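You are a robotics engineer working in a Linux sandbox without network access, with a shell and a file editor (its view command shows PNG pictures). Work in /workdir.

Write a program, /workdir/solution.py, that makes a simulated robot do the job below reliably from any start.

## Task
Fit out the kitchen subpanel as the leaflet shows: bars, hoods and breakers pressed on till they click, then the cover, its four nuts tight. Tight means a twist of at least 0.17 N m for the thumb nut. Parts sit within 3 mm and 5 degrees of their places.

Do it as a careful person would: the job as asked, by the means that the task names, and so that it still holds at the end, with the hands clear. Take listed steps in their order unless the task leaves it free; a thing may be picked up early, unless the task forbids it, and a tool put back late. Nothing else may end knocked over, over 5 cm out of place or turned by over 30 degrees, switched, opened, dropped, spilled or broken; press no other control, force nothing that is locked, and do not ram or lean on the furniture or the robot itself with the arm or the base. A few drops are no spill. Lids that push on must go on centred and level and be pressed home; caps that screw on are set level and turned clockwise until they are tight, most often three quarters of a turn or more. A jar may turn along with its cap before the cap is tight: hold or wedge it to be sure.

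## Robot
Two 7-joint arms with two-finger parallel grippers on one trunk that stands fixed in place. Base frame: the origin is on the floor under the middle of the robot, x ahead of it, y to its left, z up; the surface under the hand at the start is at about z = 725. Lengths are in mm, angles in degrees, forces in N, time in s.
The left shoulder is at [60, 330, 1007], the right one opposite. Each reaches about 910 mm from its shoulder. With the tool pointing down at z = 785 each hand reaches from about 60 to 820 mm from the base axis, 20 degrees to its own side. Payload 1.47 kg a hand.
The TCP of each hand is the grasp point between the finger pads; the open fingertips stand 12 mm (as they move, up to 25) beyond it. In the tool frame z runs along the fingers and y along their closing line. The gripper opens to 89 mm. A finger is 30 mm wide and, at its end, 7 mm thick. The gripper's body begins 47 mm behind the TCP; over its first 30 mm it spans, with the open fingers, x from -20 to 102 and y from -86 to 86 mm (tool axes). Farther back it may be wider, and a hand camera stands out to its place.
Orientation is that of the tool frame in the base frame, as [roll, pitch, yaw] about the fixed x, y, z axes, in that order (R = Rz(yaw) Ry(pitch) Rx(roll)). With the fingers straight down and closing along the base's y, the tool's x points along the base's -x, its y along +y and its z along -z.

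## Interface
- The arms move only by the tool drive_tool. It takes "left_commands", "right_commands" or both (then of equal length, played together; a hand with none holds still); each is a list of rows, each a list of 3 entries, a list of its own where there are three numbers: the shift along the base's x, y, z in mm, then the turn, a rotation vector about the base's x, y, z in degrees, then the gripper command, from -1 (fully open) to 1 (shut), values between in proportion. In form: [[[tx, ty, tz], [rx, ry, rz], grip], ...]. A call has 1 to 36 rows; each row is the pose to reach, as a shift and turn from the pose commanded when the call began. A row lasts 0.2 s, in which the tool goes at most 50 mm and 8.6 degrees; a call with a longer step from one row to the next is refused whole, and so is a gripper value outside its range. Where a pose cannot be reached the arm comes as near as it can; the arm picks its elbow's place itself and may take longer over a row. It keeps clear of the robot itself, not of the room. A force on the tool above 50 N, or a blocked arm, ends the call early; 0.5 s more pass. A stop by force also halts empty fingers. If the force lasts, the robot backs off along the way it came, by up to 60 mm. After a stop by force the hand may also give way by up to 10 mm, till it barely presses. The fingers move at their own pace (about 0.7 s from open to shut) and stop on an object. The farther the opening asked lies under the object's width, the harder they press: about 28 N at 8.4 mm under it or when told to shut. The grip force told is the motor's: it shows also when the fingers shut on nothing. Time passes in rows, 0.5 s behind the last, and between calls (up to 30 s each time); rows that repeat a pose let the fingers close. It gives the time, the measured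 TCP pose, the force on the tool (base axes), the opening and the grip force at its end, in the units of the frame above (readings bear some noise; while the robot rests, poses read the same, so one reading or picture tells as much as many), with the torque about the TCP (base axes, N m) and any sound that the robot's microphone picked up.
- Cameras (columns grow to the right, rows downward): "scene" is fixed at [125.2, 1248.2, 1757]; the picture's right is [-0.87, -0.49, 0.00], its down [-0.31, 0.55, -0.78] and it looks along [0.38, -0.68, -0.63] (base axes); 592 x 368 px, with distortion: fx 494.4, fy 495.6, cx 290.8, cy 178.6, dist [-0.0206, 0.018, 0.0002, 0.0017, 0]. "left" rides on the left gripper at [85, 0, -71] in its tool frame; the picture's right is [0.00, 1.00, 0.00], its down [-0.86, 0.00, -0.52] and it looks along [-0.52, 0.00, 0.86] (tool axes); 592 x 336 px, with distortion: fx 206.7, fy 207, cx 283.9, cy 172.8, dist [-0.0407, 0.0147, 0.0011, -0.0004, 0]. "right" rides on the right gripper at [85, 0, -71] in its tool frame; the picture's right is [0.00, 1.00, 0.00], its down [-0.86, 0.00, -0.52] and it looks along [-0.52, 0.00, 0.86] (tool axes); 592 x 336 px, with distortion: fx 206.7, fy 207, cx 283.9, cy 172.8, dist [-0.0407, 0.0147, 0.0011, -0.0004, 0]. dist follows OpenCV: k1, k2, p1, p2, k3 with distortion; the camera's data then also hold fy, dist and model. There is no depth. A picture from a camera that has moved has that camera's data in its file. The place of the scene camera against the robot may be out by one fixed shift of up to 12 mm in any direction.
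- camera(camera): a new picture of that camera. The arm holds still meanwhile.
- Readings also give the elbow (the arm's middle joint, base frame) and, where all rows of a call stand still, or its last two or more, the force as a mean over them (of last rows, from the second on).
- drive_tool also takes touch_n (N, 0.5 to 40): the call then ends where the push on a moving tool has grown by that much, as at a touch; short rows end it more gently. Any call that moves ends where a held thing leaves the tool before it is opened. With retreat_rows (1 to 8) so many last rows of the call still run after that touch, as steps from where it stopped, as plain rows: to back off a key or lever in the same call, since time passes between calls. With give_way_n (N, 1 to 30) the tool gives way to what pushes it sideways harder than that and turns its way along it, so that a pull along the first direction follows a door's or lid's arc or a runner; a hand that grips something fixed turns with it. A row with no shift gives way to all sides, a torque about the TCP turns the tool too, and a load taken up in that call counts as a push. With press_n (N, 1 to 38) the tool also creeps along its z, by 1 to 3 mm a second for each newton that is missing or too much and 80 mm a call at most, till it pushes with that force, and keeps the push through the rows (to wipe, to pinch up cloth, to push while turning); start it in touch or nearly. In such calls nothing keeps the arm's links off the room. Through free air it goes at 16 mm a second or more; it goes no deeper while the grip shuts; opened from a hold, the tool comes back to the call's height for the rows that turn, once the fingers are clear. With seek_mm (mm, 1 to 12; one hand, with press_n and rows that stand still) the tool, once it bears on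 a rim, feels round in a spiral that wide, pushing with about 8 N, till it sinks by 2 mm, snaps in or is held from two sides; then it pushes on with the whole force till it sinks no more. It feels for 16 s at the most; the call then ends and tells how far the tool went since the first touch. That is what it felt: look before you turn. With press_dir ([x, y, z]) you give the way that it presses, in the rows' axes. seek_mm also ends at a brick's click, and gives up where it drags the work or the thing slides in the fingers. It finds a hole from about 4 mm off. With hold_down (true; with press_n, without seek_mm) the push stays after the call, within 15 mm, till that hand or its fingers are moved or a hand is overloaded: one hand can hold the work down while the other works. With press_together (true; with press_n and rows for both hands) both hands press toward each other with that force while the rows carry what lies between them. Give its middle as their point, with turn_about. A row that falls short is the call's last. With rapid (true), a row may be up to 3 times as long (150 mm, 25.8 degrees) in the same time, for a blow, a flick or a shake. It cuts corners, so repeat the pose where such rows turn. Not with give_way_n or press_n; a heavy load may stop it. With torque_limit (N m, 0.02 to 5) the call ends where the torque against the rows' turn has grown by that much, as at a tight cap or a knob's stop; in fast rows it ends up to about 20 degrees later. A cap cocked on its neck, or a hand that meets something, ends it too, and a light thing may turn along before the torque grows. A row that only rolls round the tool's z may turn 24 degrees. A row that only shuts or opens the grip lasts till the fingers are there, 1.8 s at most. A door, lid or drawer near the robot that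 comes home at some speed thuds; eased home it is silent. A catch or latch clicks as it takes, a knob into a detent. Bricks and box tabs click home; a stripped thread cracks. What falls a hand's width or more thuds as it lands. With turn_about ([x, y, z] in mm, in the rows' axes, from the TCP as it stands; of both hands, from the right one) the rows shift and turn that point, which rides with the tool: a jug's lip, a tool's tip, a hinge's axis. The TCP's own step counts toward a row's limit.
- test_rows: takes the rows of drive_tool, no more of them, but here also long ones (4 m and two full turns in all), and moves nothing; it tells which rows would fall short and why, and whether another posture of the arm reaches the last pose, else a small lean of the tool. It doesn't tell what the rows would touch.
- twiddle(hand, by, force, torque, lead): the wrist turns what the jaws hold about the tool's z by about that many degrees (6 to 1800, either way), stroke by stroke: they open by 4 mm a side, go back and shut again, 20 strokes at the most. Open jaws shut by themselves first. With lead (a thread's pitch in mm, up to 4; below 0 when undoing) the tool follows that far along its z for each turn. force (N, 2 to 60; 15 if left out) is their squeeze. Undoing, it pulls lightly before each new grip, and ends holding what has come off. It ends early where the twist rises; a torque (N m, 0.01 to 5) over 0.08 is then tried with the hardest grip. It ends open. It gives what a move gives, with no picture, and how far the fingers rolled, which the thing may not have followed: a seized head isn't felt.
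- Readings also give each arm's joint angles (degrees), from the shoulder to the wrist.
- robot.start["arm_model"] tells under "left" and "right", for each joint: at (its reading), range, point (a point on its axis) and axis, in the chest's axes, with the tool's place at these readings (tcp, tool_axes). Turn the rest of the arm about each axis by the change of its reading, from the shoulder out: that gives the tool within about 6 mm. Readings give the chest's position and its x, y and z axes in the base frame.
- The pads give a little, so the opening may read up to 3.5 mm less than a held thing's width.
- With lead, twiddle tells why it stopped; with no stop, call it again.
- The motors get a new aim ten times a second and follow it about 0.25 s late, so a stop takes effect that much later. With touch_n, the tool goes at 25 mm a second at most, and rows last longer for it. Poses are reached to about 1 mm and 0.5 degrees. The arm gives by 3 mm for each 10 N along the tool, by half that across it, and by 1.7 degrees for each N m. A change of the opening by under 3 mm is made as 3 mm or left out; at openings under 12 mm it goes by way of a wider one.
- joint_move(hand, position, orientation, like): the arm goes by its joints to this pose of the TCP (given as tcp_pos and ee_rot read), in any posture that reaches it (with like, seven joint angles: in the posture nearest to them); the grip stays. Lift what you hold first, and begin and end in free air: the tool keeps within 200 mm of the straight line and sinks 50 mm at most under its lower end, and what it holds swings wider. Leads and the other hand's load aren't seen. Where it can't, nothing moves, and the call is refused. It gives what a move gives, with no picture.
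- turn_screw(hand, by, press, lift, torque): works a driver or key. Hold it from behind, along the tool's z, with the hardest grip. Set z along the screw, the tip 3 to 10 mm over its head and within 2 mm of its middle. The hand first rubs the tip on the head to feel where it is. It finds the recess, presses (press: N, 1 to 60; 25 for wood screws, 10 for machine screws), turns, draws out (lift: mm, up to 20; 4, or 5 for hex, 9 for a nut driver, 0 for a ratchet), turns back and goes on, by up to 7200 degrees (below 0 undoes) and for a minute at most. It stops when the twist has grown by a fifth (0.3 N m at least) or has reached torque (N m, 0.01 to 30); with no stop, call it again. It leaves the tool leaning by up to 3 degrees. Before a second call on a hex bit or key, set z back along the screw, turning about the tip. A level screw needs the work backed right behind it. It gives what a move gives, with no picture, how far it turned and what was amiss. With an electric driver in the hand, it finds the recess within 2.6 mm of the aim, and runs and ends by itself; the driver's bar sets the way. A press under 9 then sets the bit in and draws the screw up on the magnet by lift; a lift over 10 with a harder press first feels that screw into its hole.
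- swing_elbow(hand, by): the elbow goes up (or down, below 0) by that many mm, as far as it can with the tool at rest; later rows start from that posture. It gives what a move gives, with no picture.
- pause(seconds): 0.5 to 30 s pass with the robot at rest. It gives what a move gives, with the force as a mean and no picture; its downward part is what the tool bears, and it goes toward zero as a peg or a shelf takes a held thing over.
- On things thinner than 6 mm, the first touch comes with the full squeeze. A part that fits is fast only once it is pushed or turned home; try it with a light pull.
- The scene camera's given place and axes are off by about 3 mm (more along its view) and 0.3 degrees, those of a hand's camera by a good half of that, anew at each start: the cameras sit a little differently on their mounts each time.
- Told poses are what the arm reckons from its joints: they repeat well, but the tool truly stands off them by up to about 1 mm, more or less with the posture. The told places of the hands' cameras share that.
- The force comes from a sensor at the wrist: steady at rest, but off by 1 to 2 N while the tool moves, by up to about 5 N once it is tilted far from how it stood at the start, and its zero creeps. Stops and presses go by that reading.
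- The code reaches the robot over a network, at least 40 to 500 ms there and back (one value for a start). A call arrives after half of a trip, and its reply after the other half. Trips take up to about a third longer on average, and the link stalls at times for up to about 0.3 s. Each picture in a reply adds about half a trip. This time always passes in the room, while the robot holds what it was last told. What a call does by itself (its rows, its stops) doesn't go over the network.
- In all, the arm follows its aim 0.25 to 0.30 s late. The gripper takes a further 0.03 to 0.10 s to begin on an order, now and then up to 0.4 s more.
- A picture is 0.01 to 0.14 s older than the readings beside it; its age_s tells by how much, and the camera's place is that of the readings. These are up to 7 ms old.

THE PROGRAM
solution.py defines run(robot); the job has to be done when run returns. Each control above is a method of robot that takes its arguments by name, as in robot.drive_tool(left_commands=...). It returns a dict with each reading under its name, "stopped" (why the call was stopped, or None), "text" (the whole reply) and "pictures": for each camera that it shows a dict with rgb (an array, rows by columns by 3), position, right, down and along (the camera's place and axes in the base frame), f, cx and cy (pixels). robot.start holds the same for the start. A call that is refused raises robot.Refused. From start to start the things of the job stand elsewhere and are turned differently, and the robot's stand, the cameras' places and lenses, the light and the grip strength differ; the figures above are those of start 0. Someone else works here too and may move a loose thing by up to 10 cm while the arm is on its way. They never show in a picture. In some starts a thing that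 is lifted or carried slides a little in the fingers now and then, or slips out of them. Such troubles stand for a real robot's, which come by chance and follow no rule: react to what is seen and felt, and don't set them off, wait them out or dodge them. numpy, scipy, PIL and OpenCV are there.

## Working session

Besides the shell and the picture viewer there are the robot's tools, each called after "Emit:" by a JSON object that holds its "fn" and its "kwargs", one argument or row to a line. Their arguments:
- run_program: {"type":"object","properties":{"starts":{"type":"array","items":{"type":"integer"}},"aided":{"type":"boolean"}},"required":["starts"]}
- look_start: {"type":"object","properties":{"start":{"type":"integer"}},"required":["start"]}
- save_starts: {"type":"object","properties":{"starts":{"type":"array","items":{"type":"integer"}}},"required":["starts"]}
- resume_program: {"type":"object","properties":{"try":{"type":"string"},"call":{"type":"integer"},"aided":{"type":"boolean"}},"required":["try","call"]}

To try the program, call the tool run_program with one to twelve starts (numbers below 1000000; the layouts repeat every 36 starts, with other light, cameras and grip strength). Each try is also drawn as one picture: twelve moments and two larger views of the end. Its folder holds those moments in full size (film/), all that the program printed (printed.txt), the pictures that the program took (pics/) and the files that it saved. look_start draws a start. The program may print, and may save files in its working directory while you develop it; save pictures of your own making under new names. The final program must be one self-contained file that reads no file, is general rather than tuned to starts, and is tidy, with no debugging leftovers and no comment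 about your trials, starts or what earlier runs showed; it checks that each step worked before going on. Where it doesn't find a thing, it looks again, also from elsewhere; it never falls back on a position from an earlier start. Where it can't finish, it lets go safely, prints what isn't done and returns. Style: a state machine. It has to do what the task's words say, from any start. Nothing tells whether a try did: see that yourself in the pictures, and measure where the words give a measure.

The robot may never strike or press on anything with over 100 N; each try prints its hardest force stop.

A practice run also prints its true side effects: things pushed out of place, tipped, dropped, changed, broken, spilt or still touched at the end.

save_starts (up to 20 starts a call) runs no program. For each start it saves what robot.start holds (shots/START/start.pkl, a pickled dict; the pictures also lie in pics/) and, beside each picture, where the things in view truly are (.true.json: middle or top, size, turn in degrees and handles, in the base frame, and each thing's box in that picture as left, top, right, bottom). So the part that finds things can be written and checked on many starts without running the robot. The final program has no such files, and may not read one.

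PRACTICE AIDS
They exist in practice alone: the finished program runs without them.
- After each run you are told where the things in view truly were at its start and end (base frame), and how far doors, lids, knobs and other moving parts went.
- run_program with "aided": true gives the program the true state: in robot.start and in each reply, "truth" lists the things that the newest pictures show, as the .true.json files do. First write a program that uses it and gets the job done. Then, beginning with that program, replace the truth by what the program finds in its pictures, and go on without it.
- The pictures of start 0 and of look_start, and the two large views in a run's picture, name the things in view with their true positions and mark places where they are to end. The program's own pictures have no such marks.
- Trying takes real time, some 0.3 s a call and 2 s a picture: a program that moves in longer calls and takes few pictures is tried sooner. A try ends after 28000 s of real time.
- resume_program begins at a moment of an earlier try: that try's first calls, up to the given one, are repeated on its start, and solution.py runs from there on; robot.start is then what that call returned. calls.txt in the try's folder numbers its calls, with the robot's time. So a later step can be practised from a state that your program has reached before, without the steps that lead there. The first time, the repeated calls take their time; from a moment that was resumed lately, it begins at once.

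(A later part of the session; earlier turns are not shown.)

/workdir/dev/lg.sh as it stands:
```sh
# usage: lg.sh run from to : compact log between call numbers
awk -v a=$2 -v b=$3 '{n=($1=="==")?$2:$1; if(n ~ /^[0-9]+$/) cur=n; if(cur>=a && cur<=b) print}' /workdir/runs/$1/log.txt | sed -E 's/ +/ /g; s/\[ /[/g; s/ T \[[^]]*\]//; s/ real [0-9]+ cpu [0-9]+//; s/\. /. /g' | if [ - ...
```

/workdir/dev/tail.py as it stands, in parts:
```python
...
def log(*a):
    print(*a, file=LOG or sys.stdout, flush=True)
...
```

Emit:
{"fn": "run_program", "kwargs": {
  "starts": [108,109,110,111,112,113,114,115,116,117]
}}

```text
start 108: the program ran to its end; ended at 2555 s after 914 calls; force stops 0; side effects: none; picture: runs/025_start108/film.png
truly, at the start (base frame, mm): subpanel enclosure middle [675.0, 187.0, 764.0], turned -96.0 degrees; panel cover middle [687.0, 593.0, 739.0], turned 83.0 degrees; neutral bar middle [486.0, 90.0, 734.0], turned -106.0 degrees; ground bar middle [504.0, 284.0, 736.0], turned -89.0 degrees; lug hood middle [490.0, 489.0, 734.0], turned -96.0 degrees; lug hood middle [580.0, -51.0, 734.0], turned -47.0 degrees; double breaker middle [464.0, -88.0, 750.0], turned -1.0 degrees; ground fault breaker middle [599.0, -120.0, 737.0], turned -56.0 degrees; single breaker middle [583.0, -315.0, 737.0], turned -45.0 degrees; single breaker middle [506.0, -208.0, 737.0], turned 123.0 degrees; ground fault breaker middle [856.0, -110.0, 737.0], turned -131.0 degrees; single breaker middle [744.0, -118.0, 737.0], turned 51.0 degrees; single breaker middle [706.0, -306.0, 737.0], turned -112.0 degrees; thumb nut middle [471.0, 369.0, 733.0], turned 62.0 degrees; thumb nut middle [519.0, 203.0, 733.0], turned -52.0 degrees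; thumb nut middle [451.0, 240.0, 733.0], turned 57.0 degrees
truly, at the end (base frame, mm): subpanel enclosure middle [627.0, 199.0, 764.0], turned -94.0 degrees; panel cover middle [627.0, 199.0, 802.0], turned -94.0 degrees; double breaker middle [596.0, 254.0, 775.0], turned -94.0 degrees; ground fault breaker middle [594.0, 216.0, 775.0], turned -94.0 degrees; single breaker middle [590.0, 166.0, 775.0], turned -94.0 degrees; single breaker middle [586.0, 115.0, 775.0], turned -94.0 degrees; ground fault breaker middle [588.0, 140.0, 775.0], turned -94.0 degrees; single breaker middle [584.0, 90.0, 775.0], turned -94.0 degrees; single breaker middle [592.0, 191.0, 775.0], turned -94.0 degrees; thumb nut middle [550.0, 348.0, 798.0], turned 31.0 degrees; thumb nut middle [529.0, 63.0, 798.0], turned -79.0 degrees; thumb nut middle [704.0, 50.0, 798.0], turned 30.0 degrees; thumb nut middle [522.0, -39.0, 733.0], turned -38.0 degrees
358 Setback in put_down: something lies where the nut was to go
515 Setback in insert: the nut doesn't sit in the fingers as it should
586 Setback in insert: the nut slipped out
718 Setback in put_down: the nut slipped out
914 Not done: nut
left: 1 t 2554.6 real 2727

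start 109: the program ran to its end; ended at 1504 s after 485 calls; force stops 0; side effects: none; picture: runs/025_start109/film.png
truly, at the start (base frame, mm): subpanel enclosure middle [667.0, 324.0, 764.0], turned -93.0 degrees; panel cover middle [640.0, 658.0, 739.0], turned -8.0 degrees; neutral bar middle [505.0, -7.0, 734.0], turned -96.0 degrees; ground bar middle [458.0, 472.0, 734.0], turned 76.0 degrees; lug hood middle [459.0, 122.0, 734.0], turned -66.0 degrees; lug hood middle [576.0, 85.0, 734.0], turned 153.0 degrees; double breaker middle [825.0, -126.0, 750.0], turned -64.0 degrees; ground fault breaker middle [592.0, -17.0, 737.0], turned 136.0 degrees; single breaker middle [458.0, 255.0, 737.0], turned -69.0 degrees; single breaker middle [473.0, -113.0, 737.0], turned -4.0 degrees; ground fault breaker middle [760.0, 92.0, 737.0], turned -111.0 degrees; single breaker middle [773.0, -9.0, 737.0], turned 175.0 degrees; single breaker middle [590.0, -186.0, 737.0], turned -97.0 degrees; thumb nut middle [426.0, 334.0, 733.0], turned -132.0 degrees; thumb nut middle [472.0, 386.0, 733.0], turned -11.0 degrees; thumb nut middle [441.0, 52.0, 733.0], turned -177.0 degrees
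truly, at the end (base frame, mm): subpanel enclosure middle [650.0, 324.0, 764.0], turned -92.0 degrees; panel cover middle [650.0, 323.0, 802.0], turned -93.0 degrees; double breaker middle [618.0, 378.0, 775.0], turned -92.0 degrees; ground fault breaker middle [616.0, 340.0, 775.0], turned -92.0 degrees; single breaker middle [614.0, 289.0, 775.0], turned -92.0 degrees; single breaker middle [612.0, 238.0, 775.0], turned -92.0 degrees; ground fault breaker middle [613.0, 263.0, 775.0], turned -93.0 degrees; single breaker middle [611.0, 213.0, 775.0], turned -92.0 degrees; single breaker middle [615.0, 314.0, 775.0], turned -92.0 degrees; thumb nut middle [744.0, 463.0, 798.0], turned -153.0 degrees; thumb nut middle [557.0, 184.0, 798.0], turned -45.0 degrees; thumb nut middle [568.0, 470.0, 798.0], turned -134.0 degrees; thumb nut middle [732.0, 177.0, 798.0], turned -88.0 degrees
485 The subpanel is fitted out.
left: 0 t 1504.2 real 1935

start 110: the program ran to its end; ended at 1915 s after 599 calls; force stops 0; side effects: none; picture: runs/025_start110/film.png
truly, at the start (base frame, mm): subpanel enclosure middle [707.0, 153.0, 764.0], turned 92.0 degrees; panel cover middle [623.0, 562.0, 739.0], turned 2.0 degrees; neutral bar middle [512.0, 102.0, 734.0], turned 24.0 degrees; ground bar middle [586.0, 388.0, 734.0], turned -114.0 degrees; lug hood middle [488.0, 306.0, 734.0], turned 54.0 degrees; lug hood middle [515.0, 206.0, 734.0], turned 73.0 degrees; double breaker middle [747.0, -298.0, 750.0], turned -71.0 degrees; ground fault breaker middle [530.0, -27.0, 737.0], turned -146.0 degrees; single breaker middle [436.0, -56.0, 737.0], turned -157.0 degrees; single breaker middle [796.0, -130.0, 737.0], turned 26.0 degrees; ground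 fault breaker middle [631.0, -257.0, 737.0], turned 164.0 degrees; single breaker middle [491.0, -200.0, 737.0], turned 172.0 degrees; single breaker middle [660.0, -136.0, 737.0], turned -81.0 degrees; thumb nut middle [552.0, 258.0, 733.0], turned -27.0 degrees; thumb nut middle [431.0, 205.0, 733.0], turned -67.0 degrees; thumb nut middle [635.0, -47.0, 733.0], turned -140.0 degrees
truly, at the end (base frame, mm): subpanel enclosure middle [617.0, 198.0, 764.0], turned 89.0 degrees; panel cover middle [617.0, 198.0, 802.0], turned 89.0 degrees; double breaker middle [652.0, 145.0, 775.0], turned 89.0 degrees; ground fault breaker middle [652.0, 183.0, 775.0], turned 89.0 degrees; single breaker middle [653.0, 209.0, 775.0], turned 89.0 degrees; single breaker middle [654.0, 285.0, 775.0], turned 89.0 degrees; ground fault breaker middle [653.0, 260.0, 775.0], turned 89.0 degrees; single breaker middle [653.0, 234.0, 775.0], turned 89.0 degrees; single breaker middle [654.0, 310.0, 775.0], turned 89.0 degrees; thumb nut middle [532.0, 343.0, 798.0], turned -56.0 degrees; thumb nut middle [527.0, 57.0, 798.0], turned -112.0 degrees; thumb nut middle [708.0, 340.0, 798.0], turned -129.0 degrees; thumb nut middle [703.0, 54.0, 798.0], turned -105.0 degrees
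284 Setback in pick: the fingers missed the single breaker
442 Setback in insert: it found no way there; nothing moved
599 The subpanel is fitted out.
left: 0 t 1914.3 real 2297

start 111: the program ran to its end; ended at 1556 s after 486 calls; force stops 0; side effects: none; picture: runs/025_start111/film.png
truly, at the start (base frame, mm): subpanel enclosure middle [692.0, 153.0, 764.0], turned 89.0 degrees; panel cover middle [599.0, 554.0, 739.0], turned 71.0 degrees; neutral bar middle [494.0, 122.0, 734.0], turned 3.0 degrees; ground bar middle [477.0, 64.0, 734.0], turned -28.0 degrees; lug hood middle [729.0, -89.0, 734.0], turned -134.0 degrees; lug hood middle [539.0, 328.0, 734.0], turned -148.0 degrees; double breaker middle [718.0, -186.0, 750.0], turned -55.0 degrees; ground fault breaker middle [537.0, -376.0, 737.0], turned 65.0 degrees; single breaker middle [460.0, -138.0, 737.0], turned 152.0 degrees; single breaker middle [588.0, -214.0, 737.0], turned 65.0 degrees; ground fault breaker middle [603.0, -150.0, 737.0], turned -88.0 degrees; single breaker middle [462.0, -257.0, 737.0], turned -174.0 degrees; single breaker middle [771.0, -356.0, 737.0], turned 39.0 degrees; thumb nut middle [432.0, 196.0, 733.0], turned 82.0 degrees; thumb nut middle [410.0, 246.0, 733.0], turned -148.0 degrees; thumb nut middle [412.0, -37.0, 733.0], turned -74.0 degrees
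truly, at the end (base frame, mm): subpanel enclosure middle [600.0, 89.0, 764.0], turned 95.0 degrees; panel cover middle [600.0, 89.0, 802.0], turned 95.0 degrees; double breaker middle [640.0, 39.0, 775.0], turned 95.0 degrees; ground fault breaker middle [636.0, 77.0, 775.0], turned 95.0 degrees; single breaker middle [627.0, 179.0, 775.0], turned 95.0 degrees; single breaker middle [634.0, 103.0, 775.0], turned 95.0 degrees; ground fault breaker middle [629.0, 153.0, 775.0], turned 95.0 degrees; single breaker middle [632.0, 128.0, 775.0], turned 95.0 degrees; single breaker middle [625.0, 204.0, 775.0], turned 95.0 degrees; thumb nut middle [675.0, 239.0, 798.0], turned 106.0 degrees; thumb nut middle [526.0, -62.0, 798.0], turned 177.0 degrees; thumb nut middle [701.0, -46.0, 798.0], turned -81.0 degrees; thumb nut middle [500.0, 223.0, 798.0], turned -151.0 degrees
486 The subpanel is fitted out.
left: 0 t 1555.4 real 1981

start 112: the program ran to its end; ended at 1596 s after 490 calls; force stops 0; side effects: none; picture: runs/025_start112/film.png
truly, at the start (base frame, mm): subpanel enclosure middle [697.0, 105.0, 764.0], turned -87.0 degrees; panel cover middle [629.0, 505.0, 739.0], turned 41.0 degrees; neutral bar middle [506.0, 26.0, 736.0], turned -109.0 degrees; ground bar middle [531.0, 265.0, 734.0], turned -151.0 degrees; lug hood middle [425.0, 108.0, 734.0], turned 150.0 degrees; lug hood middle [511.0, -84.0, 734.0], turned -19.0 degrees; double breaker middle [790.0, -386.0, 750.0], turned 135.0 degrees; ground fault breaker middle [452.0, -284.0, 737.0], turned 103.0 degrees; single breaker middle [591.0, -116.0, 737.0], turned -56.0 degrees; single breaker middle [592.0, -247.0, 737.0], turned 167.0 degrees; ground fault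 breaker middle [750.0, -142.0, 737.0], turned 63.0 degrees; single breaker middle [571.0, -173.0, 737.0], turned 132.0 degrees; single breaker middle [874.0, -268.0, 737.0], turned 109.0 degrees; thumb nut middle [424.0, 289.0, 733.0], turned -112.0 degrees; thumb nut middle [419.0, 195.0, 733.0], turned -68.0 degrees; thumb nut middle [453.0, -88.0, 733.0], turned 131.0 degrees
truly, at the end (base frame, mm): subpanel enclosure middle [596.0, 153.0, 764.0], turned -89.0 degrees; panel cover middle [596.0, 153.0, 802.0], turned -88.0 degrees; double breaker middle [560.0, 205.0, 775.0], turned -89.0 degrees; ground fault breaker middle [561.0, 167.0, 775.0], turned -88.0 degrees; single breaker middle [562.0, 116.0, 775.0], turned -89.0 degrees; single breaker middle [561.0, 141.0, 775.0], turned -89.0 degrees; ground fault breaker middle [562.0, 90.0, 775.0], turned -89.0 degrees; single breaker middle [563.0, 65.0, 775.0], turned -89.0 degrees; single breaker middle [563.0, 40.0, 775.0], turned -89.0 degrees; thumb nut middle [681.0, 298.0, 798.0], turned -88.0 degrees; thumb nut middle [511.0, 8.0, 798.0], turned -82.0 degrees; thumb nut middle [505.0, 294.0, 798.0], turned 171.0 degrees; thumb nut middle [687.0, 12.0, 798.0], turned 137.0 degrees
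490 The subpanel is fitted out.
left: 0 t 1596.3 real 2004

start 113: the program ran to its end; ended at 1586 s after 500 calls; force stops 0; side effects: none; picture: runs/025_start113/film.png
truly, at the start (base frame, mm): subpanel enclosure middle [678.0, 221.0, 764.0], turned -84.0 degrees; panel cover middle [675.0, 621.0, 739.0], turned 144.0 degrees; neutral bar middle [433.0, -89.0, 734.0], turned -55.0 degrees; ground bar middle [437.0, 306.0, 734.0], turned 3.0 degrees; lug hood middle [430.0, 145.0, 734.0], turned 57.0 degrees; lug hood middle [526.0, 41.0, 734.0], turned -97.0 degrees; double breaker middle [473.0, -222.0, 750.0], turned 58.0 degrees; ground fault breaker middle [625.0, -295.0, 737.0], turned -60.0 degrees; single breaker middle [601.0, -100.0, 737.0], turned 149.0 degrees; single breaker middle [730.0, -139.0, 737.0], turned 152.0 degrees; ground fault breaker middle [847.0, -106.0, 737.0], turned -27.0 degrees; single breaker middle [682.0, 3.0, 737.0], turned -57.0 degrees; single breaker middle [551.0, -238.0, 737.0], turned -142.0 degrees; thumb nut middle [508.0, 214.0, 733.0], turned 151.0 degrees; thumb nut middle [495.0, 384.0, 733.0], turned 4.0 degrees; thumb nut middle [436.0, 50.0, 733.0], turned -179.0 degrees
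truly, at the end (base frame, mm): subpanel enclosure middle [576.0, 205.0, 764.0], turned -83.0 degrees; panel cover middle [576.0, 205.0, 802.0], turned -83.0 degrees; double breaker middle [535.0, 253.0, 775.0], turned -83.0 degrees; ground fault breaker middle [540.0, 215.0, 775.0], turned -83.0 degrees; single breaker middle [546.0, 165.0, 775.0], turned -83.0 degrees; single breaker middle [555.0, 89.0, 775.0], turned -83.0 degrees; ground fault breaker middle [549.0, 140.0, 775.0], turned -83.0 degrees; single breaker middle [552.0, 114.0, 775.0], turned -83.0 degrees; single breaker middle [543.0, 190.0, 775.0], turned -83.0 degrees; thumb nut middle [507.0, 52.0, 798.0], turned -137.0 degrees; thumb nut middle [472.0, 336.0, 798.0], turned 180.0 degrees; thumb nut middle [646.0, 358.0, 798.0], turned -63.0 degrees
500 The subpanel is fitted out.
left: 0 t 1586.3 real 2032

start 114: the program ran to its end; ended at 1696 s after 521 calls; force stops 0; side effects: none; picture: runs/025_start114/film.png
truly, at the start (base frame, mm): subpanel enclosure middle [687.0, 165.0, 764.0], turned -84.0 degrees; panel cover middle [627.0, 550.0, 739.0], turned -126.0 degrees; neutral bar middle [530.0, 12.0, 734.0], turned 102.0 degrees; ground bar middle [444.0, 234.0, 734.0], turned 157.0 degrees; lug hood middle [479.0, 325.0, 734.0], turned -86.0 degrees; lug hood middle [548.0, -104.0, 734.0], turned 24.0 degrees; double breaker middle [448.0, -202.0, 750.0], turned 30.0 degrees; ground fault breaker middle [682.0, -67.0, 737.0], turned -159.0 degrees; single breaker middle [545.0, -311.0, 737.0], turned -105.0 degrees; single breaker middle [678.0, -282.0, 737.0], turned 65.0 degrees; ground fault breaker middle [852.0, -216.0, 737.0], turned -61.0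 degrees; single breaker middle [805.0, -70.0, 737.0], turned 14.0 degrees; single breaker middle [547.0, -192.0, 737.0], turned -153.0 degrees; thumb nut middle [531.0, 297.0, 733.0], turned 18.0 degrees; thumb nut middle [511.0, 134.0, 733.0], turned 79.0 degrees; thumb nut middle [455.0, -51.0, 733.0], turned 97.0 degrees
truly, at the end (base frame, mm): subpanel enclosure middle [605.0, 184.0, 764.0], turned -87.0 degrees; panel cover middle [604.0, 185.0, 802.0], turned -87.0 degrees; double breaker middle [567.0, 235.0, 775.0], turned -87.0 degrees; ground fault breaker middle [569.0, 197.0, 775.0], turned -87.0 degrees; single breaker middle [570.0, 171.0, 775.0], turned -87.0 degrees; single breaker middle [574.0, 95.0, 775.0], turned -87.0 degrees; ground fault breaker middle [573.0, 121.0, 775.0], turned -87.0 degrees; single breaker middle [576.0, 70.0, 775.0], turned -86.0 degrees; single breaker middle [572.0, 146.0, 775.0], turned -87.0 degrees; thumb nut middle [525.0, 36.0, 798.0], turned 95.0 degrees; thumb nut middle [509.0, 322.0, 798.0], turned 147.0 degrees; thumb nut middle [684.0, 332.0, 798.0], turned 136.0 degrees
521 The subpanel is fitted out.
left: 0 t 1696.1 real 2106

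start 115: the program ran to its end; ended at 1518 s after 463 calls; force stops 0; side effects: none; picture: runs/025_start115/film.png
truly, at the start (base frame, mm): subpanel enclosure middle [662.0, 324.0, 764.0], turned -84.0 degrees; panel cover middle [594.0, 646.0, 739.0], turned 1.0 degrees; neutral bar middle [463.0, 88.0, 734.0], turned -91.0 degrees; ground bar middle [438.0, 343.0, 734.0], turned 94.0 degrees; lug hood middle [473.0, 438.0, 734.0], turned 58.0 degrees; lug hood middle [422.0, -9.0, 734.0], turned -91.0 degrees; double breaker middle [478.0, -208.0, 750.0], turned -53.0 degrees; ground fault breaker middle [574.0, 42.0, 737.0], turned -51.0 degrees; single breaker middle [675.0, -91.0, 737.0], turned 126.0 degrees; single breaker middle [846.0, 33.0, 737.0], turned -128.0 degrees; ground fault breaker middle [737.0, 108.0, 737.0], turned 137.0 degrees; single breaker middle [460.0, -101.0, 737.0], turned 172.0 degrees; single breaker middle [574.0, -37.0, 737.0], turned -174.0 degrees; thumb nut middle [499.0, 382.0, 733.0], turned -44.0 degrees; thumb nut middle [442.0, 273.0, 733.0], turned 140.0 degrees; thumb nut middle [510.0, 176.0, 733.0], turned -176.0 degrees
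truly, at the end (base frame, mm): subpanel enclosure middle [645.0, 329.0, 764.0], turned -84.0 degrees; panel cover middle [645.0, 329.0, 802.0], turned -84.0 degrees; double breaker middle [604.0, 378.0, 775.0], turned -84.0 degrees; ground fault breaker middle [609.0, 340.0, 775.0], turned -84.0 degrees; single breaker middle [619.0, 239.0, 775.0], turned -84.0 degrees; single breaker middle [622.0, 213.0, 775.0], turned -84.0 degrees; ground fault breaker middle [617.0, 264.0, 775.0], turned -84.0 degrees; single breaker middle [614.0, 289.0, 775.0], turned -84.0 degrees; single breaker middle [611.0, 314.0, 775.0], turned -84.0 degrees; thumb nut middle [717.0, 481.0, 798.0], turned -78.0 degrees; thumb nut middle [573.0, 178.0, 798.0], turned 113.0 degrees; thumb nut middle [542.0, 462.0, 798.0], turned 156.0 degrees; thumb nut middle [748.0, 196.0, 798.0], turned 78.0 degrees
463 The subpanel is fitted out.
left: 0 t 1517.6 real 2030

start 116: the program ran to its end; ended at 1601 s after 555 calls; force stops 0; side effects: none; picture: runs/025_start116/film.png
truly, at the start (base frame, mm): subpanel enclosure middle [681.0, 192.0, 764.0], turned -89.0 degrees; panel cover middle [662.0, 613.0, 739.0], turned 180.0 degrees; neutral bar middle [506.0, 52.0, 734.0], turned 93.0 degrees; ground bar middle [455.0, 295.0, 734.0], turned 23.0 degrees; lug hood middle [514.0, 355.0, 734.0], turned -91.0 degrees; lug hood middle [434.0, 498.0, 734.0], turned 27.0 degrees; double breaker middle [636.0, -295.0, 750.0], turned -143.0 degrees; ground fault breaker middle [623.0, -54.0, 737.0], turned 156.0 degrees; single breaker middle [505.0, 199.0, 737.0], turned 40.0 degrees; single breaker middle [785.0, -80.0, 737.0], turned 121.0 degrees; ground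 fault breaker middle [690.0, -182.0, 737.0], turned -18.0 degrees; single breaker middle [481.0, -182.0, 737.0], turned -2.0 degrees; single breaker middle [460.0, -56.0, 737.0], turned 114.0 degrees; thumb nut middle [507.0, 412.0, 733.0], turned 81.0 degrees; thumb nut middle [531.0, 279.0, 733.0], turned 65.0 degrees; thumb nut middle [429.0, 26.0, 733.0], turned -137.0 degrees
truly, at the end (base frame, mm): subpanel enclosure middle [627.0, 221.0, 764.0], turned -90.0 degrees; panel cover middle [626.0, 221.0, 802.0], turned -90.0 degrees; double breaker middle [591.0, 273.0, 775.0], turned -90.0 degrees; ground fault breaker middle [592.0, 235.0, 775.0], turned -90.0 degrees; single breaker middle [592.0, 133.0, 775.0], turned -89.0 degrees; single breaker middle [592.0, 108.0, 775.0], turned -90.0 degrees; ground fault breaker middle [592.0, 159.0, 775.0], turned -90.0 degrees; single breaker middle [592.0, 184.0, 775.0], turned -90.0 degrees; single breaker middle [592.0, 209.0, 775.0], turned -90.0 degrees; thumb nut middle [715.0, 78.0, 798.0], turned -70.0 degrees; thumb nut middle [714.0, 364.0, 798.0], turned 19.0 degrees; thumb nut middle [538.0, 363.0, 798.0], turned -154.0 degrees; thumb nut middle [539.0, 77.0, 798.0], turned 82.0 degrees
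346 Setback in hand_over: the single breaker slipped out
382 Setback in hand_over: the single breaker slipped out
555 The subpanel is fitted out.
left: 0 t 1600.5 real 2027

start 117: the program ran to its end; ended at 2445 s after 949 calls; force stops 0; side effects: none; picture: runs/025_start117/film.png
truly, at the start (base frame, mm): subpanel enclosure middle [717.0, 114.0, 764.0], turned -87.0 degrees; panel cover middle [643.0, 484.0, 739.0], turned -46.0 degrees; neutral bar middle [564.0, 9.0, 734.0], turned -105.0 degrees; ground bar middle [566.0, 238.0, 736.0], turned -80.0 degrees; lug hood middle [557.0, -131.0, 734.0], turned -17.0 degrees; lug hood middle [499.0, 87.0, 734.0], turned -176.0 degrees; double breaker middle [850.0, -259.0, 750.0], turned 63.0 degrees; ground fault breaker middle [668.0, -287.0, 737.0], turned -134.0 degrees; single breaker middle [488.0, -110.0, 737.0], turned -153.0 degrees; single breaker middle [528.0, -225.0, 737.0], turned -84.0 degrees; ground fault breaker middle [803.0, -118.0, 737.0], turned 66.0 degrees; single breaker middle [697.0, -126.0, 737.0], turned -153.0 degrees; single breaker middle [555.0, -349.0, 737.0], turned -41.0 degrees; thumb nut middle [479.0, 225.0, 733.0], turned -116.0 degrees; thumb nut middle [506.0, 174.0, 733.0], turned -156.0 degrees; thumb nut middle [490.0, -2.0, 733.0], turned -35.0 degrees
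truly, at the end (base frame, mm): subpanel enclosure middle [606.0, 57.0, 764.0], turned -84.0 degrees; panel cover middle [606.0, 58.0, 802.0], turned -84.0 degrees; double breaker middle [566.0, 106.0, 775.0], turned -84.0 degrees; ground fault breaker middle [570.0, 68.0, 775.0], turned -84.0 degrees; single breaker middle [584.0, -58.0, 775.0], turned -84.0 degrees; single breaker middle [576.0, 17.0, 775.0], turned -83.0 degrees; ground fault breaker middle [578.0, -8.0, 775.0], turned -83.0 degrees; single breaker middle [581.0, -33.0, 775.0], turned -84.0 degrees; single breaker middle [573.0, 43.0, 775.0], turned -84.0 degrees; thumb nut middle [678.0, 209.0, 798.0], turned -92.0 degrees; thumb nut middle [503.0, 190.0, 798.0], turned 155.0 degrees; thumb nut middle [710.0, -75.0, 798.0], turned 3.0 degrees; thumb nut middle [535.0, -94.0, 798.0], turned 85.0 degrees
45 Setback in put_down: the neutral bar slipped out
234 Setback in hand_over: the ground fault breaker slipped out
331 Setback in hand_over: the single breaker slipped out
422 Setback in insert: the single breaker doesn't go into its seat
463 Setback in insert: the single breaker slipped out
543 Setback in insert: the single breaker slipped out
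790 Setback in insert: the cover slipped out
844 Setback in insert: the nut slipped out
949 The subpanel is fitted out.
left: 0 t 2444.5 real 2821
```

```bash
cd /workdir; cat > dev/sum.sh <<'EOF'
for r in runs/$1_*; do echo $r snaps $(grep -o "snap" $r/log.txt | wc -l) pops $(grep -o "pop" $r/log.txt | wc -l) thud $(grep -o thud $r/log.txt | wc -l) tight $(grep -c "twidd.*stopped.*torque" $r/log.txt) again $(grep -c "== .* press_again" $r/log.txt) fish $(grep -c "== .* fish" $r/log.txt) $(tail -1 $r/printed.txt); done
EOF
bash dev/sum.sh 025; grep -E "^(PLAN|strays|!!|   stray|== [0-9]+ (survey|search))" runs/025_start108/log.txt | sed -E 's/ +/ /g; s/array//g' | cut -c1-190 | tail -60
```

```text
runs/025_start108 snaps 11 pops 0 thud 0 tight 3 again 0 fish 0 left: 1 t 2554.6 real 2727
runs/025_start109 snaps 11 pops 0 thud 0 tight 4 again 0 fish 0 left: 0 t 1504.2 real 1935
runs/025_start110 snaps 12 pops 1 thud 0 tight 4 again 0 fish 0 left: 0 t 1914.3 real 2297
runs/025_start111 snaps 11 pops 0 thud 0 tight 4 again 0 fish 0 left: 0 t 1555.4 real 1981
runs/025_start112 snaps 11 pops 0 thud 0 tight 4 again 0 fish 0 left: 0 t 1596.3 real 2004
runs/025_start113 snaps 11 pops 0 thud 0 tight 4 again 0 fish 0 left: 0 t 1586.3 real 2032
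runs/025_start114 snaps 11 pops 0 thud 0 tight 4 again 0 fish 0 left: 0 t 1696.1 real 2106
runs/025_start115 snaps 11 pops 0 thud 0 tight 4 again 0 fish 0 left: 0 t 1517.6 real 2030
runs/025_start116 snaps 11 pops 0 thud 0 tight 4 again 0 fish 0 left: 0 t 1600.5 real 2027
runs/025_start117 snaps 11 pops 0 thud 1 tight 4 again 0 fish 1 left: 0 t 2444.5 real 2821
PLAN ground fault breaker right cost 10.9 w76 at [ 597.2 -100. 747.1] tilt 0 up [1. 0. 0.] -> HO [ 531.8 -240.5 846.3] g2 [ 5. 0. 71.4] (-14.200000000000003, -35, 16) [638.6 195.3 812.4] til
PLAN ground fault breaker right cost 15.0 w76 at [ 861.2 -108.1 752. ] tilt 45 up [1. 0. 0.] -> HO [ 520. -232.8 839. ] g2 [-5. 0. 75.4] (62.0, -35, 16) [633.1 131.8 816.4] tilt 0 up [0. 0. 
PLAN single breaker right cost 10.6 w76 at [ 718.7 -297.4 753.5] tilt 15 up [1. 0. 0.] -> HO [ 530.2 -237.7 843.4] g2 [ 5. 0. 71.4] (11.199999999999989, -35, 16) [637. 170.2 812.4] tilt 0 up
PLAN single breaker right cost 18.2 w76 at [ 581.6 -308.9 747.1] tilt 0 up [1. 0. 0.] -> HO [ 531.8 -240.5 846.3] g2 [-0. 0. 75.4] (36.599999999999994, -35, 16) [634.6 152. 816.4] tilt 0 up 
PLAN single breaker right cost 11.0 w76 at [ 505.5 -227.6 747.1] tilt 0 up [1. 0. 0.] -> HO [ 531.8 -240.5 846.3] g2 [ 5. 0. 71.4] (87.39999999999998, -35, 16) [630.6 96.2 812.4] tilt 0 up [
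PLAN single breaker right cost 11.8 w76 at [ 722.4 -123.9 749.6] tilt 15 up [1. 0. 0.] -> HO [520. -26.6 849.6] g2 [ 5. 0. 71.4] (112.79999999999998, -35, 16) [629.2 70.6 812.4] tilt 0 up [0
PLAN nut left cost 4.4 w24 at [515. 205.4 752.9] tilt 0 up [0. 0. 1.] -> None [477.7 141.2 752.9] tilt 0 up [0. 0. 1.]
!! Setback in put_down: something lies where the nut was to go
== 361 survey real 1006 cpu 44
PLAN enclosure left cost 0.9 w3 at [567.5 191.9 796.5] tilt 0 up [0. 0. 1.] -> None [517.5 211.9 796.5] tilt 0 up [0. 0. 1.]
PLAN cover left cost 3.8 w14 at [675.4 595.7 756. ] tilt 0 up [0. 0. 1.] -> (0, 0, 63.5) [638.9 200. 819.5] tilt 0 up [0. 0. 1.]
PLAN nut left cost 7.3 w24 at [471.2 370. 753.9] tilt 0 up [0. 0. 1.] -> (-143, -88, 65.5) [551.4 350.5 819.4] tilt 0 up [0. 0. 1.]
PLAN nut left cost 9.9 w24 at [451.2 240.7 753.9] tilt 0 up [0. 0. 1.] -> (143, 88, 65.5) [705.6 50.8 819.4] tilt 0 up [0. 0. 1.]
PLAN nut right cost 8.1 w24 at [477.8 146.4 753.9] tilt 0 up [0. 0. 1.] -> (143, -88, 65.5) [530. 62.7 819.4] tilt 0 up [0. 0. 1.]
PLAN nut left cost 8.3 w24 at [482.2 145.6 756.9] tilt 0 up [0. 0. 1.] -> (143, -88, 65.5) [530. 62.7 822.4] tilt 0 up [0. 0. 1.]
PLAN nut right cost 8.1 w24 at [477.6 146.3 753.9] tilt 0 up [0. 0. 1.] -> (143, -88, 65.5) [530. 62.7 819.4] tilt 0 up [0. 0. 1.]
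PLAN nut left cost 8.3 w24 at [482.3 145.6 756.9] tilt 0 up [0. 0. 1.] -> (143, -88, 65.5) [530. 62.7 822.4] tilt 0 up [0. 0. 1.]
PLAN nut right cost 8.1 w24 at [477.8 146.3 753.9] tilt 0 up [0. 0. 1.] -> (143, -88, 65.5) [530. 62.7 819.4] tilt 0 up [0. 0. 1.]
PLAN nut left cost 8.3 w24 at [482.1 145.9 756.9] tilt 0 up [0. 0. 1.] -> (143, -88, 65.5) [530. 62.7 822.4] tilt 0 up [0. 0. 1.]
PLAN nut right cost 8.1 w24 at [477.9 146.3 753.9] tilt 0 up [0. 0. 1.] -> (143, -88, 65.5) [530. 62.7 819.4] tilt 0 up [0. 0. 1.]
PLAN nut left cost 8.3 w24 at [482.3 145.4 756.9] tilt 0 up [0. 0. 1.] -> (143, -88, 65.5) [530. 62.7 822.4] tilt 0 up [0. 0. 1.]
PLAN nut right cost 8.1 w24 at [477.6 146.2 753.9] tilt 0 up [0. 0. 1.] -> (143, -88, 65.5) [530. 62.7 819.4] tilt 0 up [0. 0. 1.]
PLAN nut left cost 8.3 w24 at [481.9 145.7 756.9] tilt 0 up [0. 0. 1.] -> (143, -88, 65.5) [530. 62.7 822.4] tilt 0 up [0. 0. 1.]
PLAN nut right cost 8.1 w24 at [477.6 146.1 753.9] tilt 0 up [0. 0. 1.] -> (143, -88, 65.5) [530. 62.7 819.4] tilt 0 up [0. 0. 1.]
PLAN nut left cost 8.3 w24 at [482.2 145.4 756.9] tilt 0 up [0. 0. 1.] -> (143, -88, 65.5) [530. 62.7 822.4] tilt 0 up [0. 0. 1.]
PLAN nut right cost 8.1 w24 at [477.7 146.3 753.9] tilt 0 up [0. 0. 1.] -> (143, -88, 65.5) [530. 62.7 819.4] tilt 0 up [0. 0. 1.]
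PLAN nut left cost 8.3 w24 at [481.8 145.7 756.9] tilt 0 up [0. 0. 1.] -> (143, -88, 65.5) [530. 62.7 822.4] tilt 0 up [0. 0. 1.]
!! Setback in insert: the nut doesn't sit in the fingers as it should
== 522 survey real 1762 cpu 68
PLAN nut left cost 7.2 w24 at [544.7 -42.7 753.9] tilt 0 up [0. 0. 1.] -> (143, -88, 65.5) [529.5 63.9 819.4] tilt 0 up [0. 0. 1.]
PLAN nut right cost 5.0 w24 at [695.9 -26.6 756.2] tilt 15 up [0. 0. 1.] -> None [516.1 -43.2 756.2] tilt 15 up [0. 0. 1.]
PLAN nut left cost 7.2 w24 at [521.6 -40.4 753.9] tilt 0 up [0. 0. 1.] -> (-143, 88, 65.5) [724.9 336.1 819.4] tilt 0 up [0. 0. 1.]
!! Setback in insert: the nut slipped out
== 589 survey real 2072 cpu 77
PLAN nut right cost 45.4 w24 at [555.4 -64.6 753.9] tilt 0 up [ 0. 0. -1.] -> None [523.8 -38.8 753.9] tilt 0 up [ 0. 0. -1.]
PLAN nut right cost 45.5 w24 at [524.3 -38.4 753.9] tilt 0 up [-0. -0. -1.] -> None [443.8 -78.8 753.9] tilt 0 up [ 0. 0. -1.]
PLAN nut right cost 45.5 w24 at [444.2 -79.3 753.9] tilt 0 up [-0. -0. -1.] -> None [523.8 -38.8 753.9] tilt 0 up [ 0. 0. -1.]
PLAN nut right cost 45.5 w24 at [524. -38.8 753.9] tilt 0 up [-0. -0. -1.] -> None [443.8 -78.8 753.9] tilt 0 up [ 0. 0. -1.]
PLAN nut right cost 45.5 w24 at [443.7 -78.4 753.9] tilt 0 up [ 0. 0. -1.] -> None [523.8 -38.8 753.9] tilt 0 up [ 0. 0. -1.]
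PLAN nut right cost 45.5 w24 at [523.5 -38.7 753.9] tilt 0 up [ 0. 0. -1.] -> None [443.8 -78.8 753.9] tilt 0 up [ 0. 0. -1.]
PLAN nut right cost 45.5 w24 at [443.9 -78.4 753.9] tilt 0 up [ 0. 0. -1.] -> None [523.8 -38.8 753.9] tilt 0 up [ 0. 0. -1.]
PLAN nut right cost 45.5 w24 at [523.7 -38.9 753.9] tilt 0 up [ 0. 0. -1.] -> None [443.8 -78.8 753.9] tilt 0 up [ 0. 0. -1.]
PLAN nut right cost 45.5 w24 at [444.6 -78.7 753.9] tilt 0 up [-0. -0. -1.] -> None [523.8 -38.8 753.9] tilt 0 up [ 0. 0. -1.]
!! Setback in put_down: the nut slipped out
== 720 survey real 2328 cpu 94
PLAN nut right cost 45.6 w24 at [517.8 -42.5 753.9] tilt 0 up [ 0. 0. -1.] -> None [443.8 -98.8 753.9] tilt 0 up [ 0. 0. -1.]
PLAN nut right cost 45.5 w24 at [444.4 -98.9 753.9] tilt 0 up [-0. -0. -1.] -> None [523.8 -38.8 753.9] tilt 0 up [ 0. 0. -1.]
PLAN nut right cost 45.5 w24 at [524.2 -38.3 753.9] tilt 0 up [-0. -0. -1.] -> None [443.8 -78.8 753.9] tilt 0 up [ 0. 0. -1.]
PLAN nut right cost 45.5 w24 at [443.3 -77.6 753.9] tilt 0 up [-0. -0. -1.] -> None [523.8 -38.8 753.9] tilt 0 up [ 0. 0. -1.]
PLAN nut right cost 45.5 w24 at [523.4 -38.6 753.9] tilt 0 up [-0. -0. -1.] -> None [443.8 -78.8 753.9] tilt 0 up [ 0. 0. -1.]
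PLAN nut right cost 45.5 w24 at [444.6 -78.7 753.9] tilt 0 up [-0. -0. -1.] -> None [523.8 -38.8 753.9] tilt 0 up [ 0. 0. -1.]
PLAN nut right cost 45.5 w24 at [523.8 -38.8 753.9] tilt 0 up [-0. -0. -1.] -> None [443.8 -78.8 753.9] tilt 0 up [ 0. 0. -1.]
PLAN nut right cost 45.5 w24 at [444.6 -79.4 753.9] tilt 0 up [-0. -0. -1.] -> None [523.8 -38.8 753.9] tilt 0 up [ 0. 0. -1.]
PLAN nut right cost 45.5 w24 at [522.8 -38.1 753.9] tilt 0 up [-0. -0. -1.] -> None [443.8 -78.8 753.9] tilt 0 up [ 0. 0. -1.]
PLAN nut right cost 45.5 w24 at [444.1 -78.6 753.9] tilt 0 up [-0. -0. -1.] -> None [523.8 -38.8 753.9] tilt 0 up [ 0. 0. -1.]
PLAN nut right cost 45.5 w24 at [523.7 -39.2 753.9] tilt 0 up [-0. -0. -1.] -> None [443.8 -78.8 753.9] tilt 0 up [ 0. 0. -1.]
PLAN nut right cost 45.5 w24 at [443.8 -78.3 753.9] tilt 0 up [-0. -0. -1.] -> None [523.8 -38.8 753.9] tilt 0 up [ 0. 0. -1.]
PLAN nut right cost 45.5 w24 at [525.1 -39.4 753.9] tilt 0 up [-0. -0. -1.] -> None [443.8 -78.8 753.9] tilt 0 up [ 0. 0. -1.]
PLAN nut right cost 45.5 w24 at [443.7 -78. 753.9] tilt 0 up [-0. -0. -1.] -> None [523.8 -38.8 753.9] tilt 0 up [ 0. 0. -1.]
!! Not done: nut
```

View /workdir/runs/025_start108/film.png

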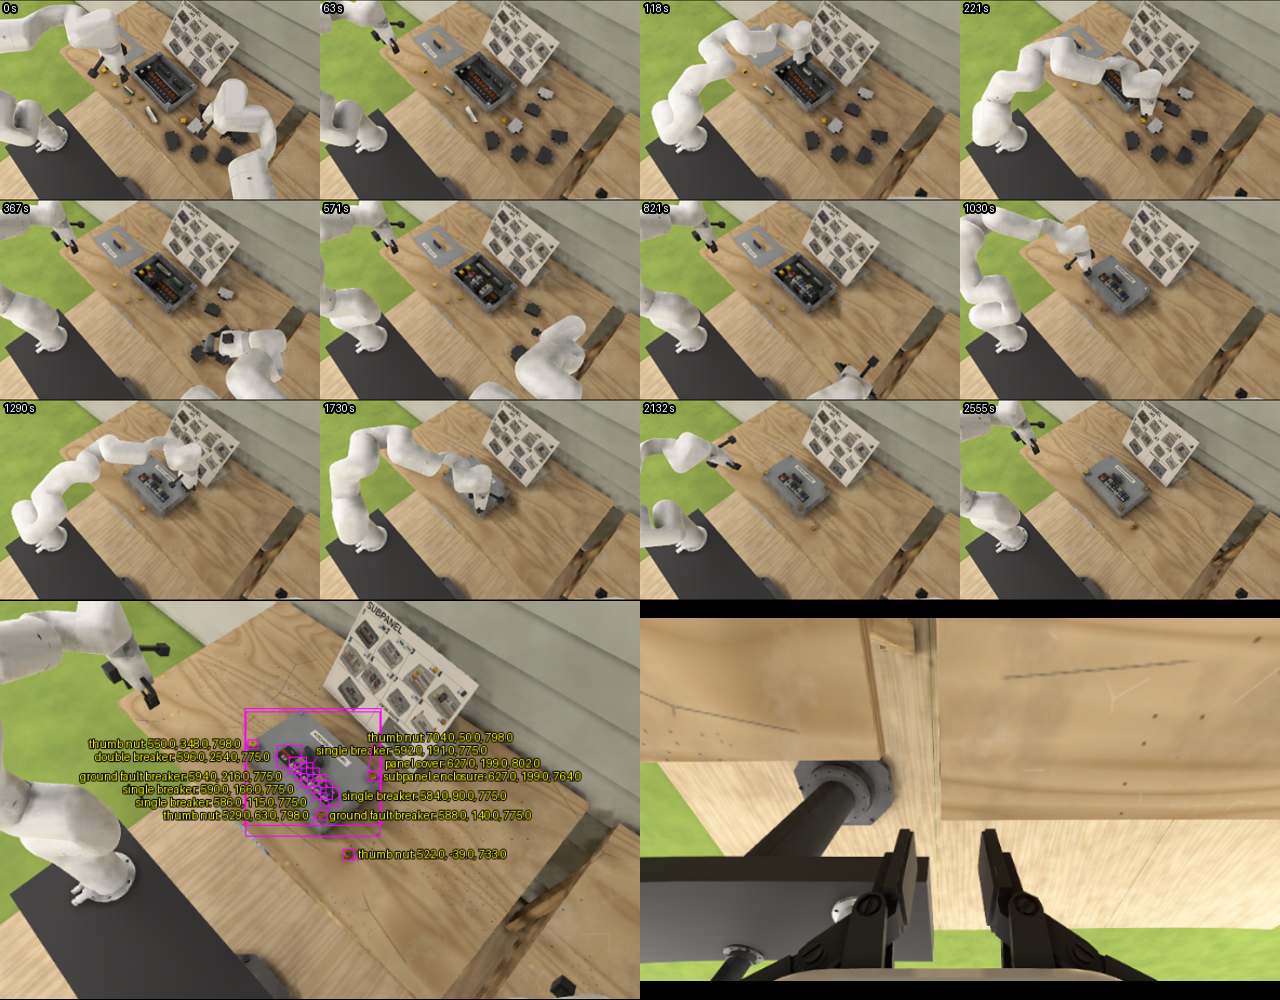

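```bash
cd /workdir; bash dev/lg.sh 025_start108 350 362 "" 200; bash dev/lg.sh 025_start108 440 460 "" 200;  bash dev/lg.sh 025_start108 505 522 "" 200; ls runs/025_start108 | grep -E "^a04[4-6]|^a051|^j06[01]"; cat dev/mont.py
```

```text
== 350 pick
351 t794 l drive12 [514.9 204.9 842.6] F [0.6 0.1 0.2] o 36.4 
 align a0352_nut met 0.76 moved [0.4 -0. 0.1] [0. 0. 0.] err yaw -24.84 
353 t799 l drive19 {T4.0} [514.9 205.7 752.9] F [0.4 -0.1 0.3] o 36.4 
354 t801 l drive1 [514.8 205.8 753. ] F [0.4 0.1 0.3] o 23.2 
 align a0355_nut met 0.88 moved [-0.5 -0.5 -0. ] [-0. 0. -0.] err yaw -24.90 
== 355 put_down
356 t804 l drive9 [477.1 140.6 849. ] F [0.6 0.1 -0.5] o 23.2 
 align a0357_nut met 0.83 moved [0.2 -0. 0.1] [0. 0.1 -0. ] err yaw -29.70 
358 t810 l drive22 {T4.0} [477.7 141.3 767.8] F [0.3 -0.2 0.1] o 0.0 TOUCH19
!! Setback in put_down: something lies where the nut was to go
== 358 recover
359 t811 l drive1 [478. 141.2 768. ] F [0.2 -0.2 0.2] o 0.0 
360 t813 l drive1 [478. 141.2 768. ] F [0.2 -0.1 0.2] o 36.0 
361 t815 l drive5 [477.5 141. 846. ] F [0.3 -0.1 -0.3] o 36.0 
== 361 survey
362 t817 l joint0 [401.7 578.6 939.8] F [0.4 -0.3 0. ] o 36.0 
440 t1139 l drive19 {T4.0} [450.7 241.3 753.6] F [0.3 0.3 0.3] o 37.2 
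441 t1140 l drive1 [450.5 241.3 753.7] F [0.5 0.4 0.3] o 24.4 
 align a0442_nut met 0.83 moved [-0.1 -0.2 -0.2] [0. 0. -0.] err yaw 156.90 
== 442 insert
443 t1146 l drive19 [705.7 50.5 849.5] F [0.4 0.1 -0.3] o 24.4 
 align a0444_nut met 0.91 moved [-0.1 -0.2 -0.4] [0. 0.1 -0. ] err yaw 146.00 
 align a0444_enclosure met 0.80 moved [-0.3 0.1 1.3] [0. -0. 0.1] err yaw -93.91 
445 t1150 l drive3 {T4.0} [704.9 50.6 836.7] F [0.3 0.3 -0.4] o 24.4 
 align a0446_nut met 0.89 moved [-0. -0. 0.4] [0. -0.1 -0. ] err yaw 146.00 
 align a0446_enclosure met 0.78 moved [0. -0.4 1.4] [0. -0. -0.] err yaw -93.91 
447 t1153 l drive3 {T4.0} [705.4 50.4 829.9] F [0.1 0.1 0.1] o 24.4 TOUCH3
448 t1155 l drive5 {P6 G1} [704.1 50.4 824.1] F [-1.8 -0.5 -0.7] o 24.0 
== 448 screw
449 t1156 l drive1 [704.8 51.4 824.2] F [0.2 0. 0. ] o 36.0 
450 t1157 l drive1 [705.6 50.7 825.3] F [0.3 -0.2 0.1] o 36.0 
451 t1221 l twidd0 {'by': 1800, 'lead': 1.0, 'torque': 0.28} [704.4 50.1 822.3] F [0.3 0.4 0.1] o 36.4 fingers rolled: 1060.0 | strokes: 7
452 t1290 l twidd0 {'by': 1800, 'lead': 1.0, 'torque': 0.28} [704.6 49.7 818.9] F [0.3 0.2 0.1] o 35.2 fingers rolled: 1080.0 | strokes: 7
453 t1310 l twidd0 {'by': 1800, 'lead': 1.0, 'torque': 0.28} [705. 50. 818.9] F [0.3 0.3 0. ] o 35.2 fingers rolled: 10.0 | strokes: 2 | stopped: the twist at the wrist rose to the torque asked for
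== 453 leave
454 t1312 l drive3 [704.6 50. 845. ] F [0.5 0.2 -0.2] o 35.2 
== 454 choose
455 t1317 l drive19 [400.6 579.1 940.7] F [0.5 0.2 0.2] o 35.2 
PLAN nut right cost 8.1 w24 at [477.8 146.4 753.9] tilt 0 up [0. 0. 1.] -> (143, -88, 65.5) [530. 62.7 819.4] tilt 0 up [0. 0. 1.]
== 456 pick
457 t1324 r drive23 [477.5 146.7 832.7] F [0.4 0.2 -0.1] o 35.6 
 align a0458_nut met 0.71 moved [4.4 -0.8 -0.1] [0. 0. 0.] err yaw -20.16 
== 458 choose
459 t1331 r drive25 [400. -500.6 940.4] F [0.3 0.3 0.1] o 35.6 
PLAN nut left cost 8.3 w24 at [482.2 145.6 756.9] tilt 0 up [0. 0. 1.] -> (143, -88, 65.5) [530. 62.7 822.4] tilt 0 up [0. 0. 1.]
== 460 pick
505 t1463 r drive23 [477.5 146.1 845.7] F [0.6 0.3 0.3] o 35.6 
 align a0506_nut met 0.63 moved [4.1 -0.6 0. ] [0. 0. 0.] err yaw -20.14 
== 506 choose
507 t1469 r drive23 [400.3 -499.9 939.8] F [0.3 0.4 -0.1] o 35.6 
PLAN nut left cost 8.3 w24 at [481.8 145.7 756.9] tilt 0 up [0. 0. 1.] -> (143, -88, 65.5) [530. 62.7 822.4] tilt 0 up [0. 0. 1.]
== 508 pick
509 t1475 l drive13 [481.4 147.5 845.5] F [0.2 0.4 0. ] o 35.2 
 align a0510_nut met 0.76 moved [-4. 0.4 0. ] [-0. -0. 0.] err yaw -20.14 
511 t1480 l drive19 {T4.0} [478.1 145.8 756.2] F [0.6 0.4 0.2] o 35.2 
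512 t1482 l drive1 [477.9 145.9 756.6] F [0.4 0.4 0.3] o 24.8 
 align a0513_nut met 0.51 moved [-5.3 0. -0.2] [-0. -0. -0.] err yaw -20.40 
== 513 insert
514 t1485 l drive11 [535.8 62.1 852.8] F [0.2 0.6 -0.5] o 24.8 
 align a0515_nut met 0.42 moved [0.5 -0.1 4.5] [-0. -1.1 -0. ] err yaw -4.01 
!! Setback in insert: the nut doesn't sit in the fingers as it should
== 515 recover
516 t1487 l drive1 [535.6 62.2 852.7] F [0.2 0.3 -0.4] o 24.8 
== 517 put_down
518 t1490 l drive6 [545.1 -43.9 851.7] F [0.2 0.5 0. ] o 24.8 
 align a0519_nut met 0.45 moved [0.5 -0.4 4. ] [-0. -1. -0.] err yaw -30.40 
520 t1496 l drive26 {T4.0} [545.9 -43. 756.3] F [0.5 0.2 0.4] o 24.4 TOUCH23
521 t1498 l drive1 [545.9 -43. 756.3] F [0.2 0.4 0.3] o 35.6 
522 t1500 l drive5 [546.2 -42.8 845.5] F [0.2 0.2 0.1] o 35.6 
== 522 choose
== 522 survey
a0442_nut.jpg
a0444_enclosure.jpg
a0444_nut.jpg
a0446_enclosure.jpg
a0446_nut.jpg
a0458_nut.jpg
a0462_nut.jpg
a0466_nut.jpg
a0510_nut.jpg
a0513_nut.jpg
a0515_nut.jpg
a0519_nut.jpg
j0613_choose.pkl
j0616_pick.pkl
import sys,cv2,numpy as np,glob
# usage: mont.py out cols x0,y0,x1,y1|full scale files...
out,cols,box,sc=sys.argv[1],int(sys.argv[2]),sys.argv[3],float(sys.argv[4]); ims=[]
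for f in sys.argv[5:]:
    im=cv2.imread(f)
    if box!='full': x0,y0,x1,y1=map(int,box.split(',')); im=im[y0:y1,x0:x1]
    im=cv2.resize(im,None,fx=sc,fy=sc,interpolation=cv2.INTER_AREA if sc<1 else cv2.INTER_CUBIC)
    cv2.putText(im,f.split('start')[-1],(3,14),0,.45,(255,255,255),1,cv2.LINE_AA); ims.append(im)
while len(ims)%cols: ims.append(ims[0]*0)
cv2.imwrite(out,np.vstack([np.hstack(ims[k:k+cols]) for k in range(0,len(ims),cols)]))
```

```bash
cd /workdir; python3 dev/mont.py v/m.png 3 380,100,780,420 1 runs/025_start108/a0{458,462,510,513,515,519}_nut.jpg
```

```text
(no output)
```

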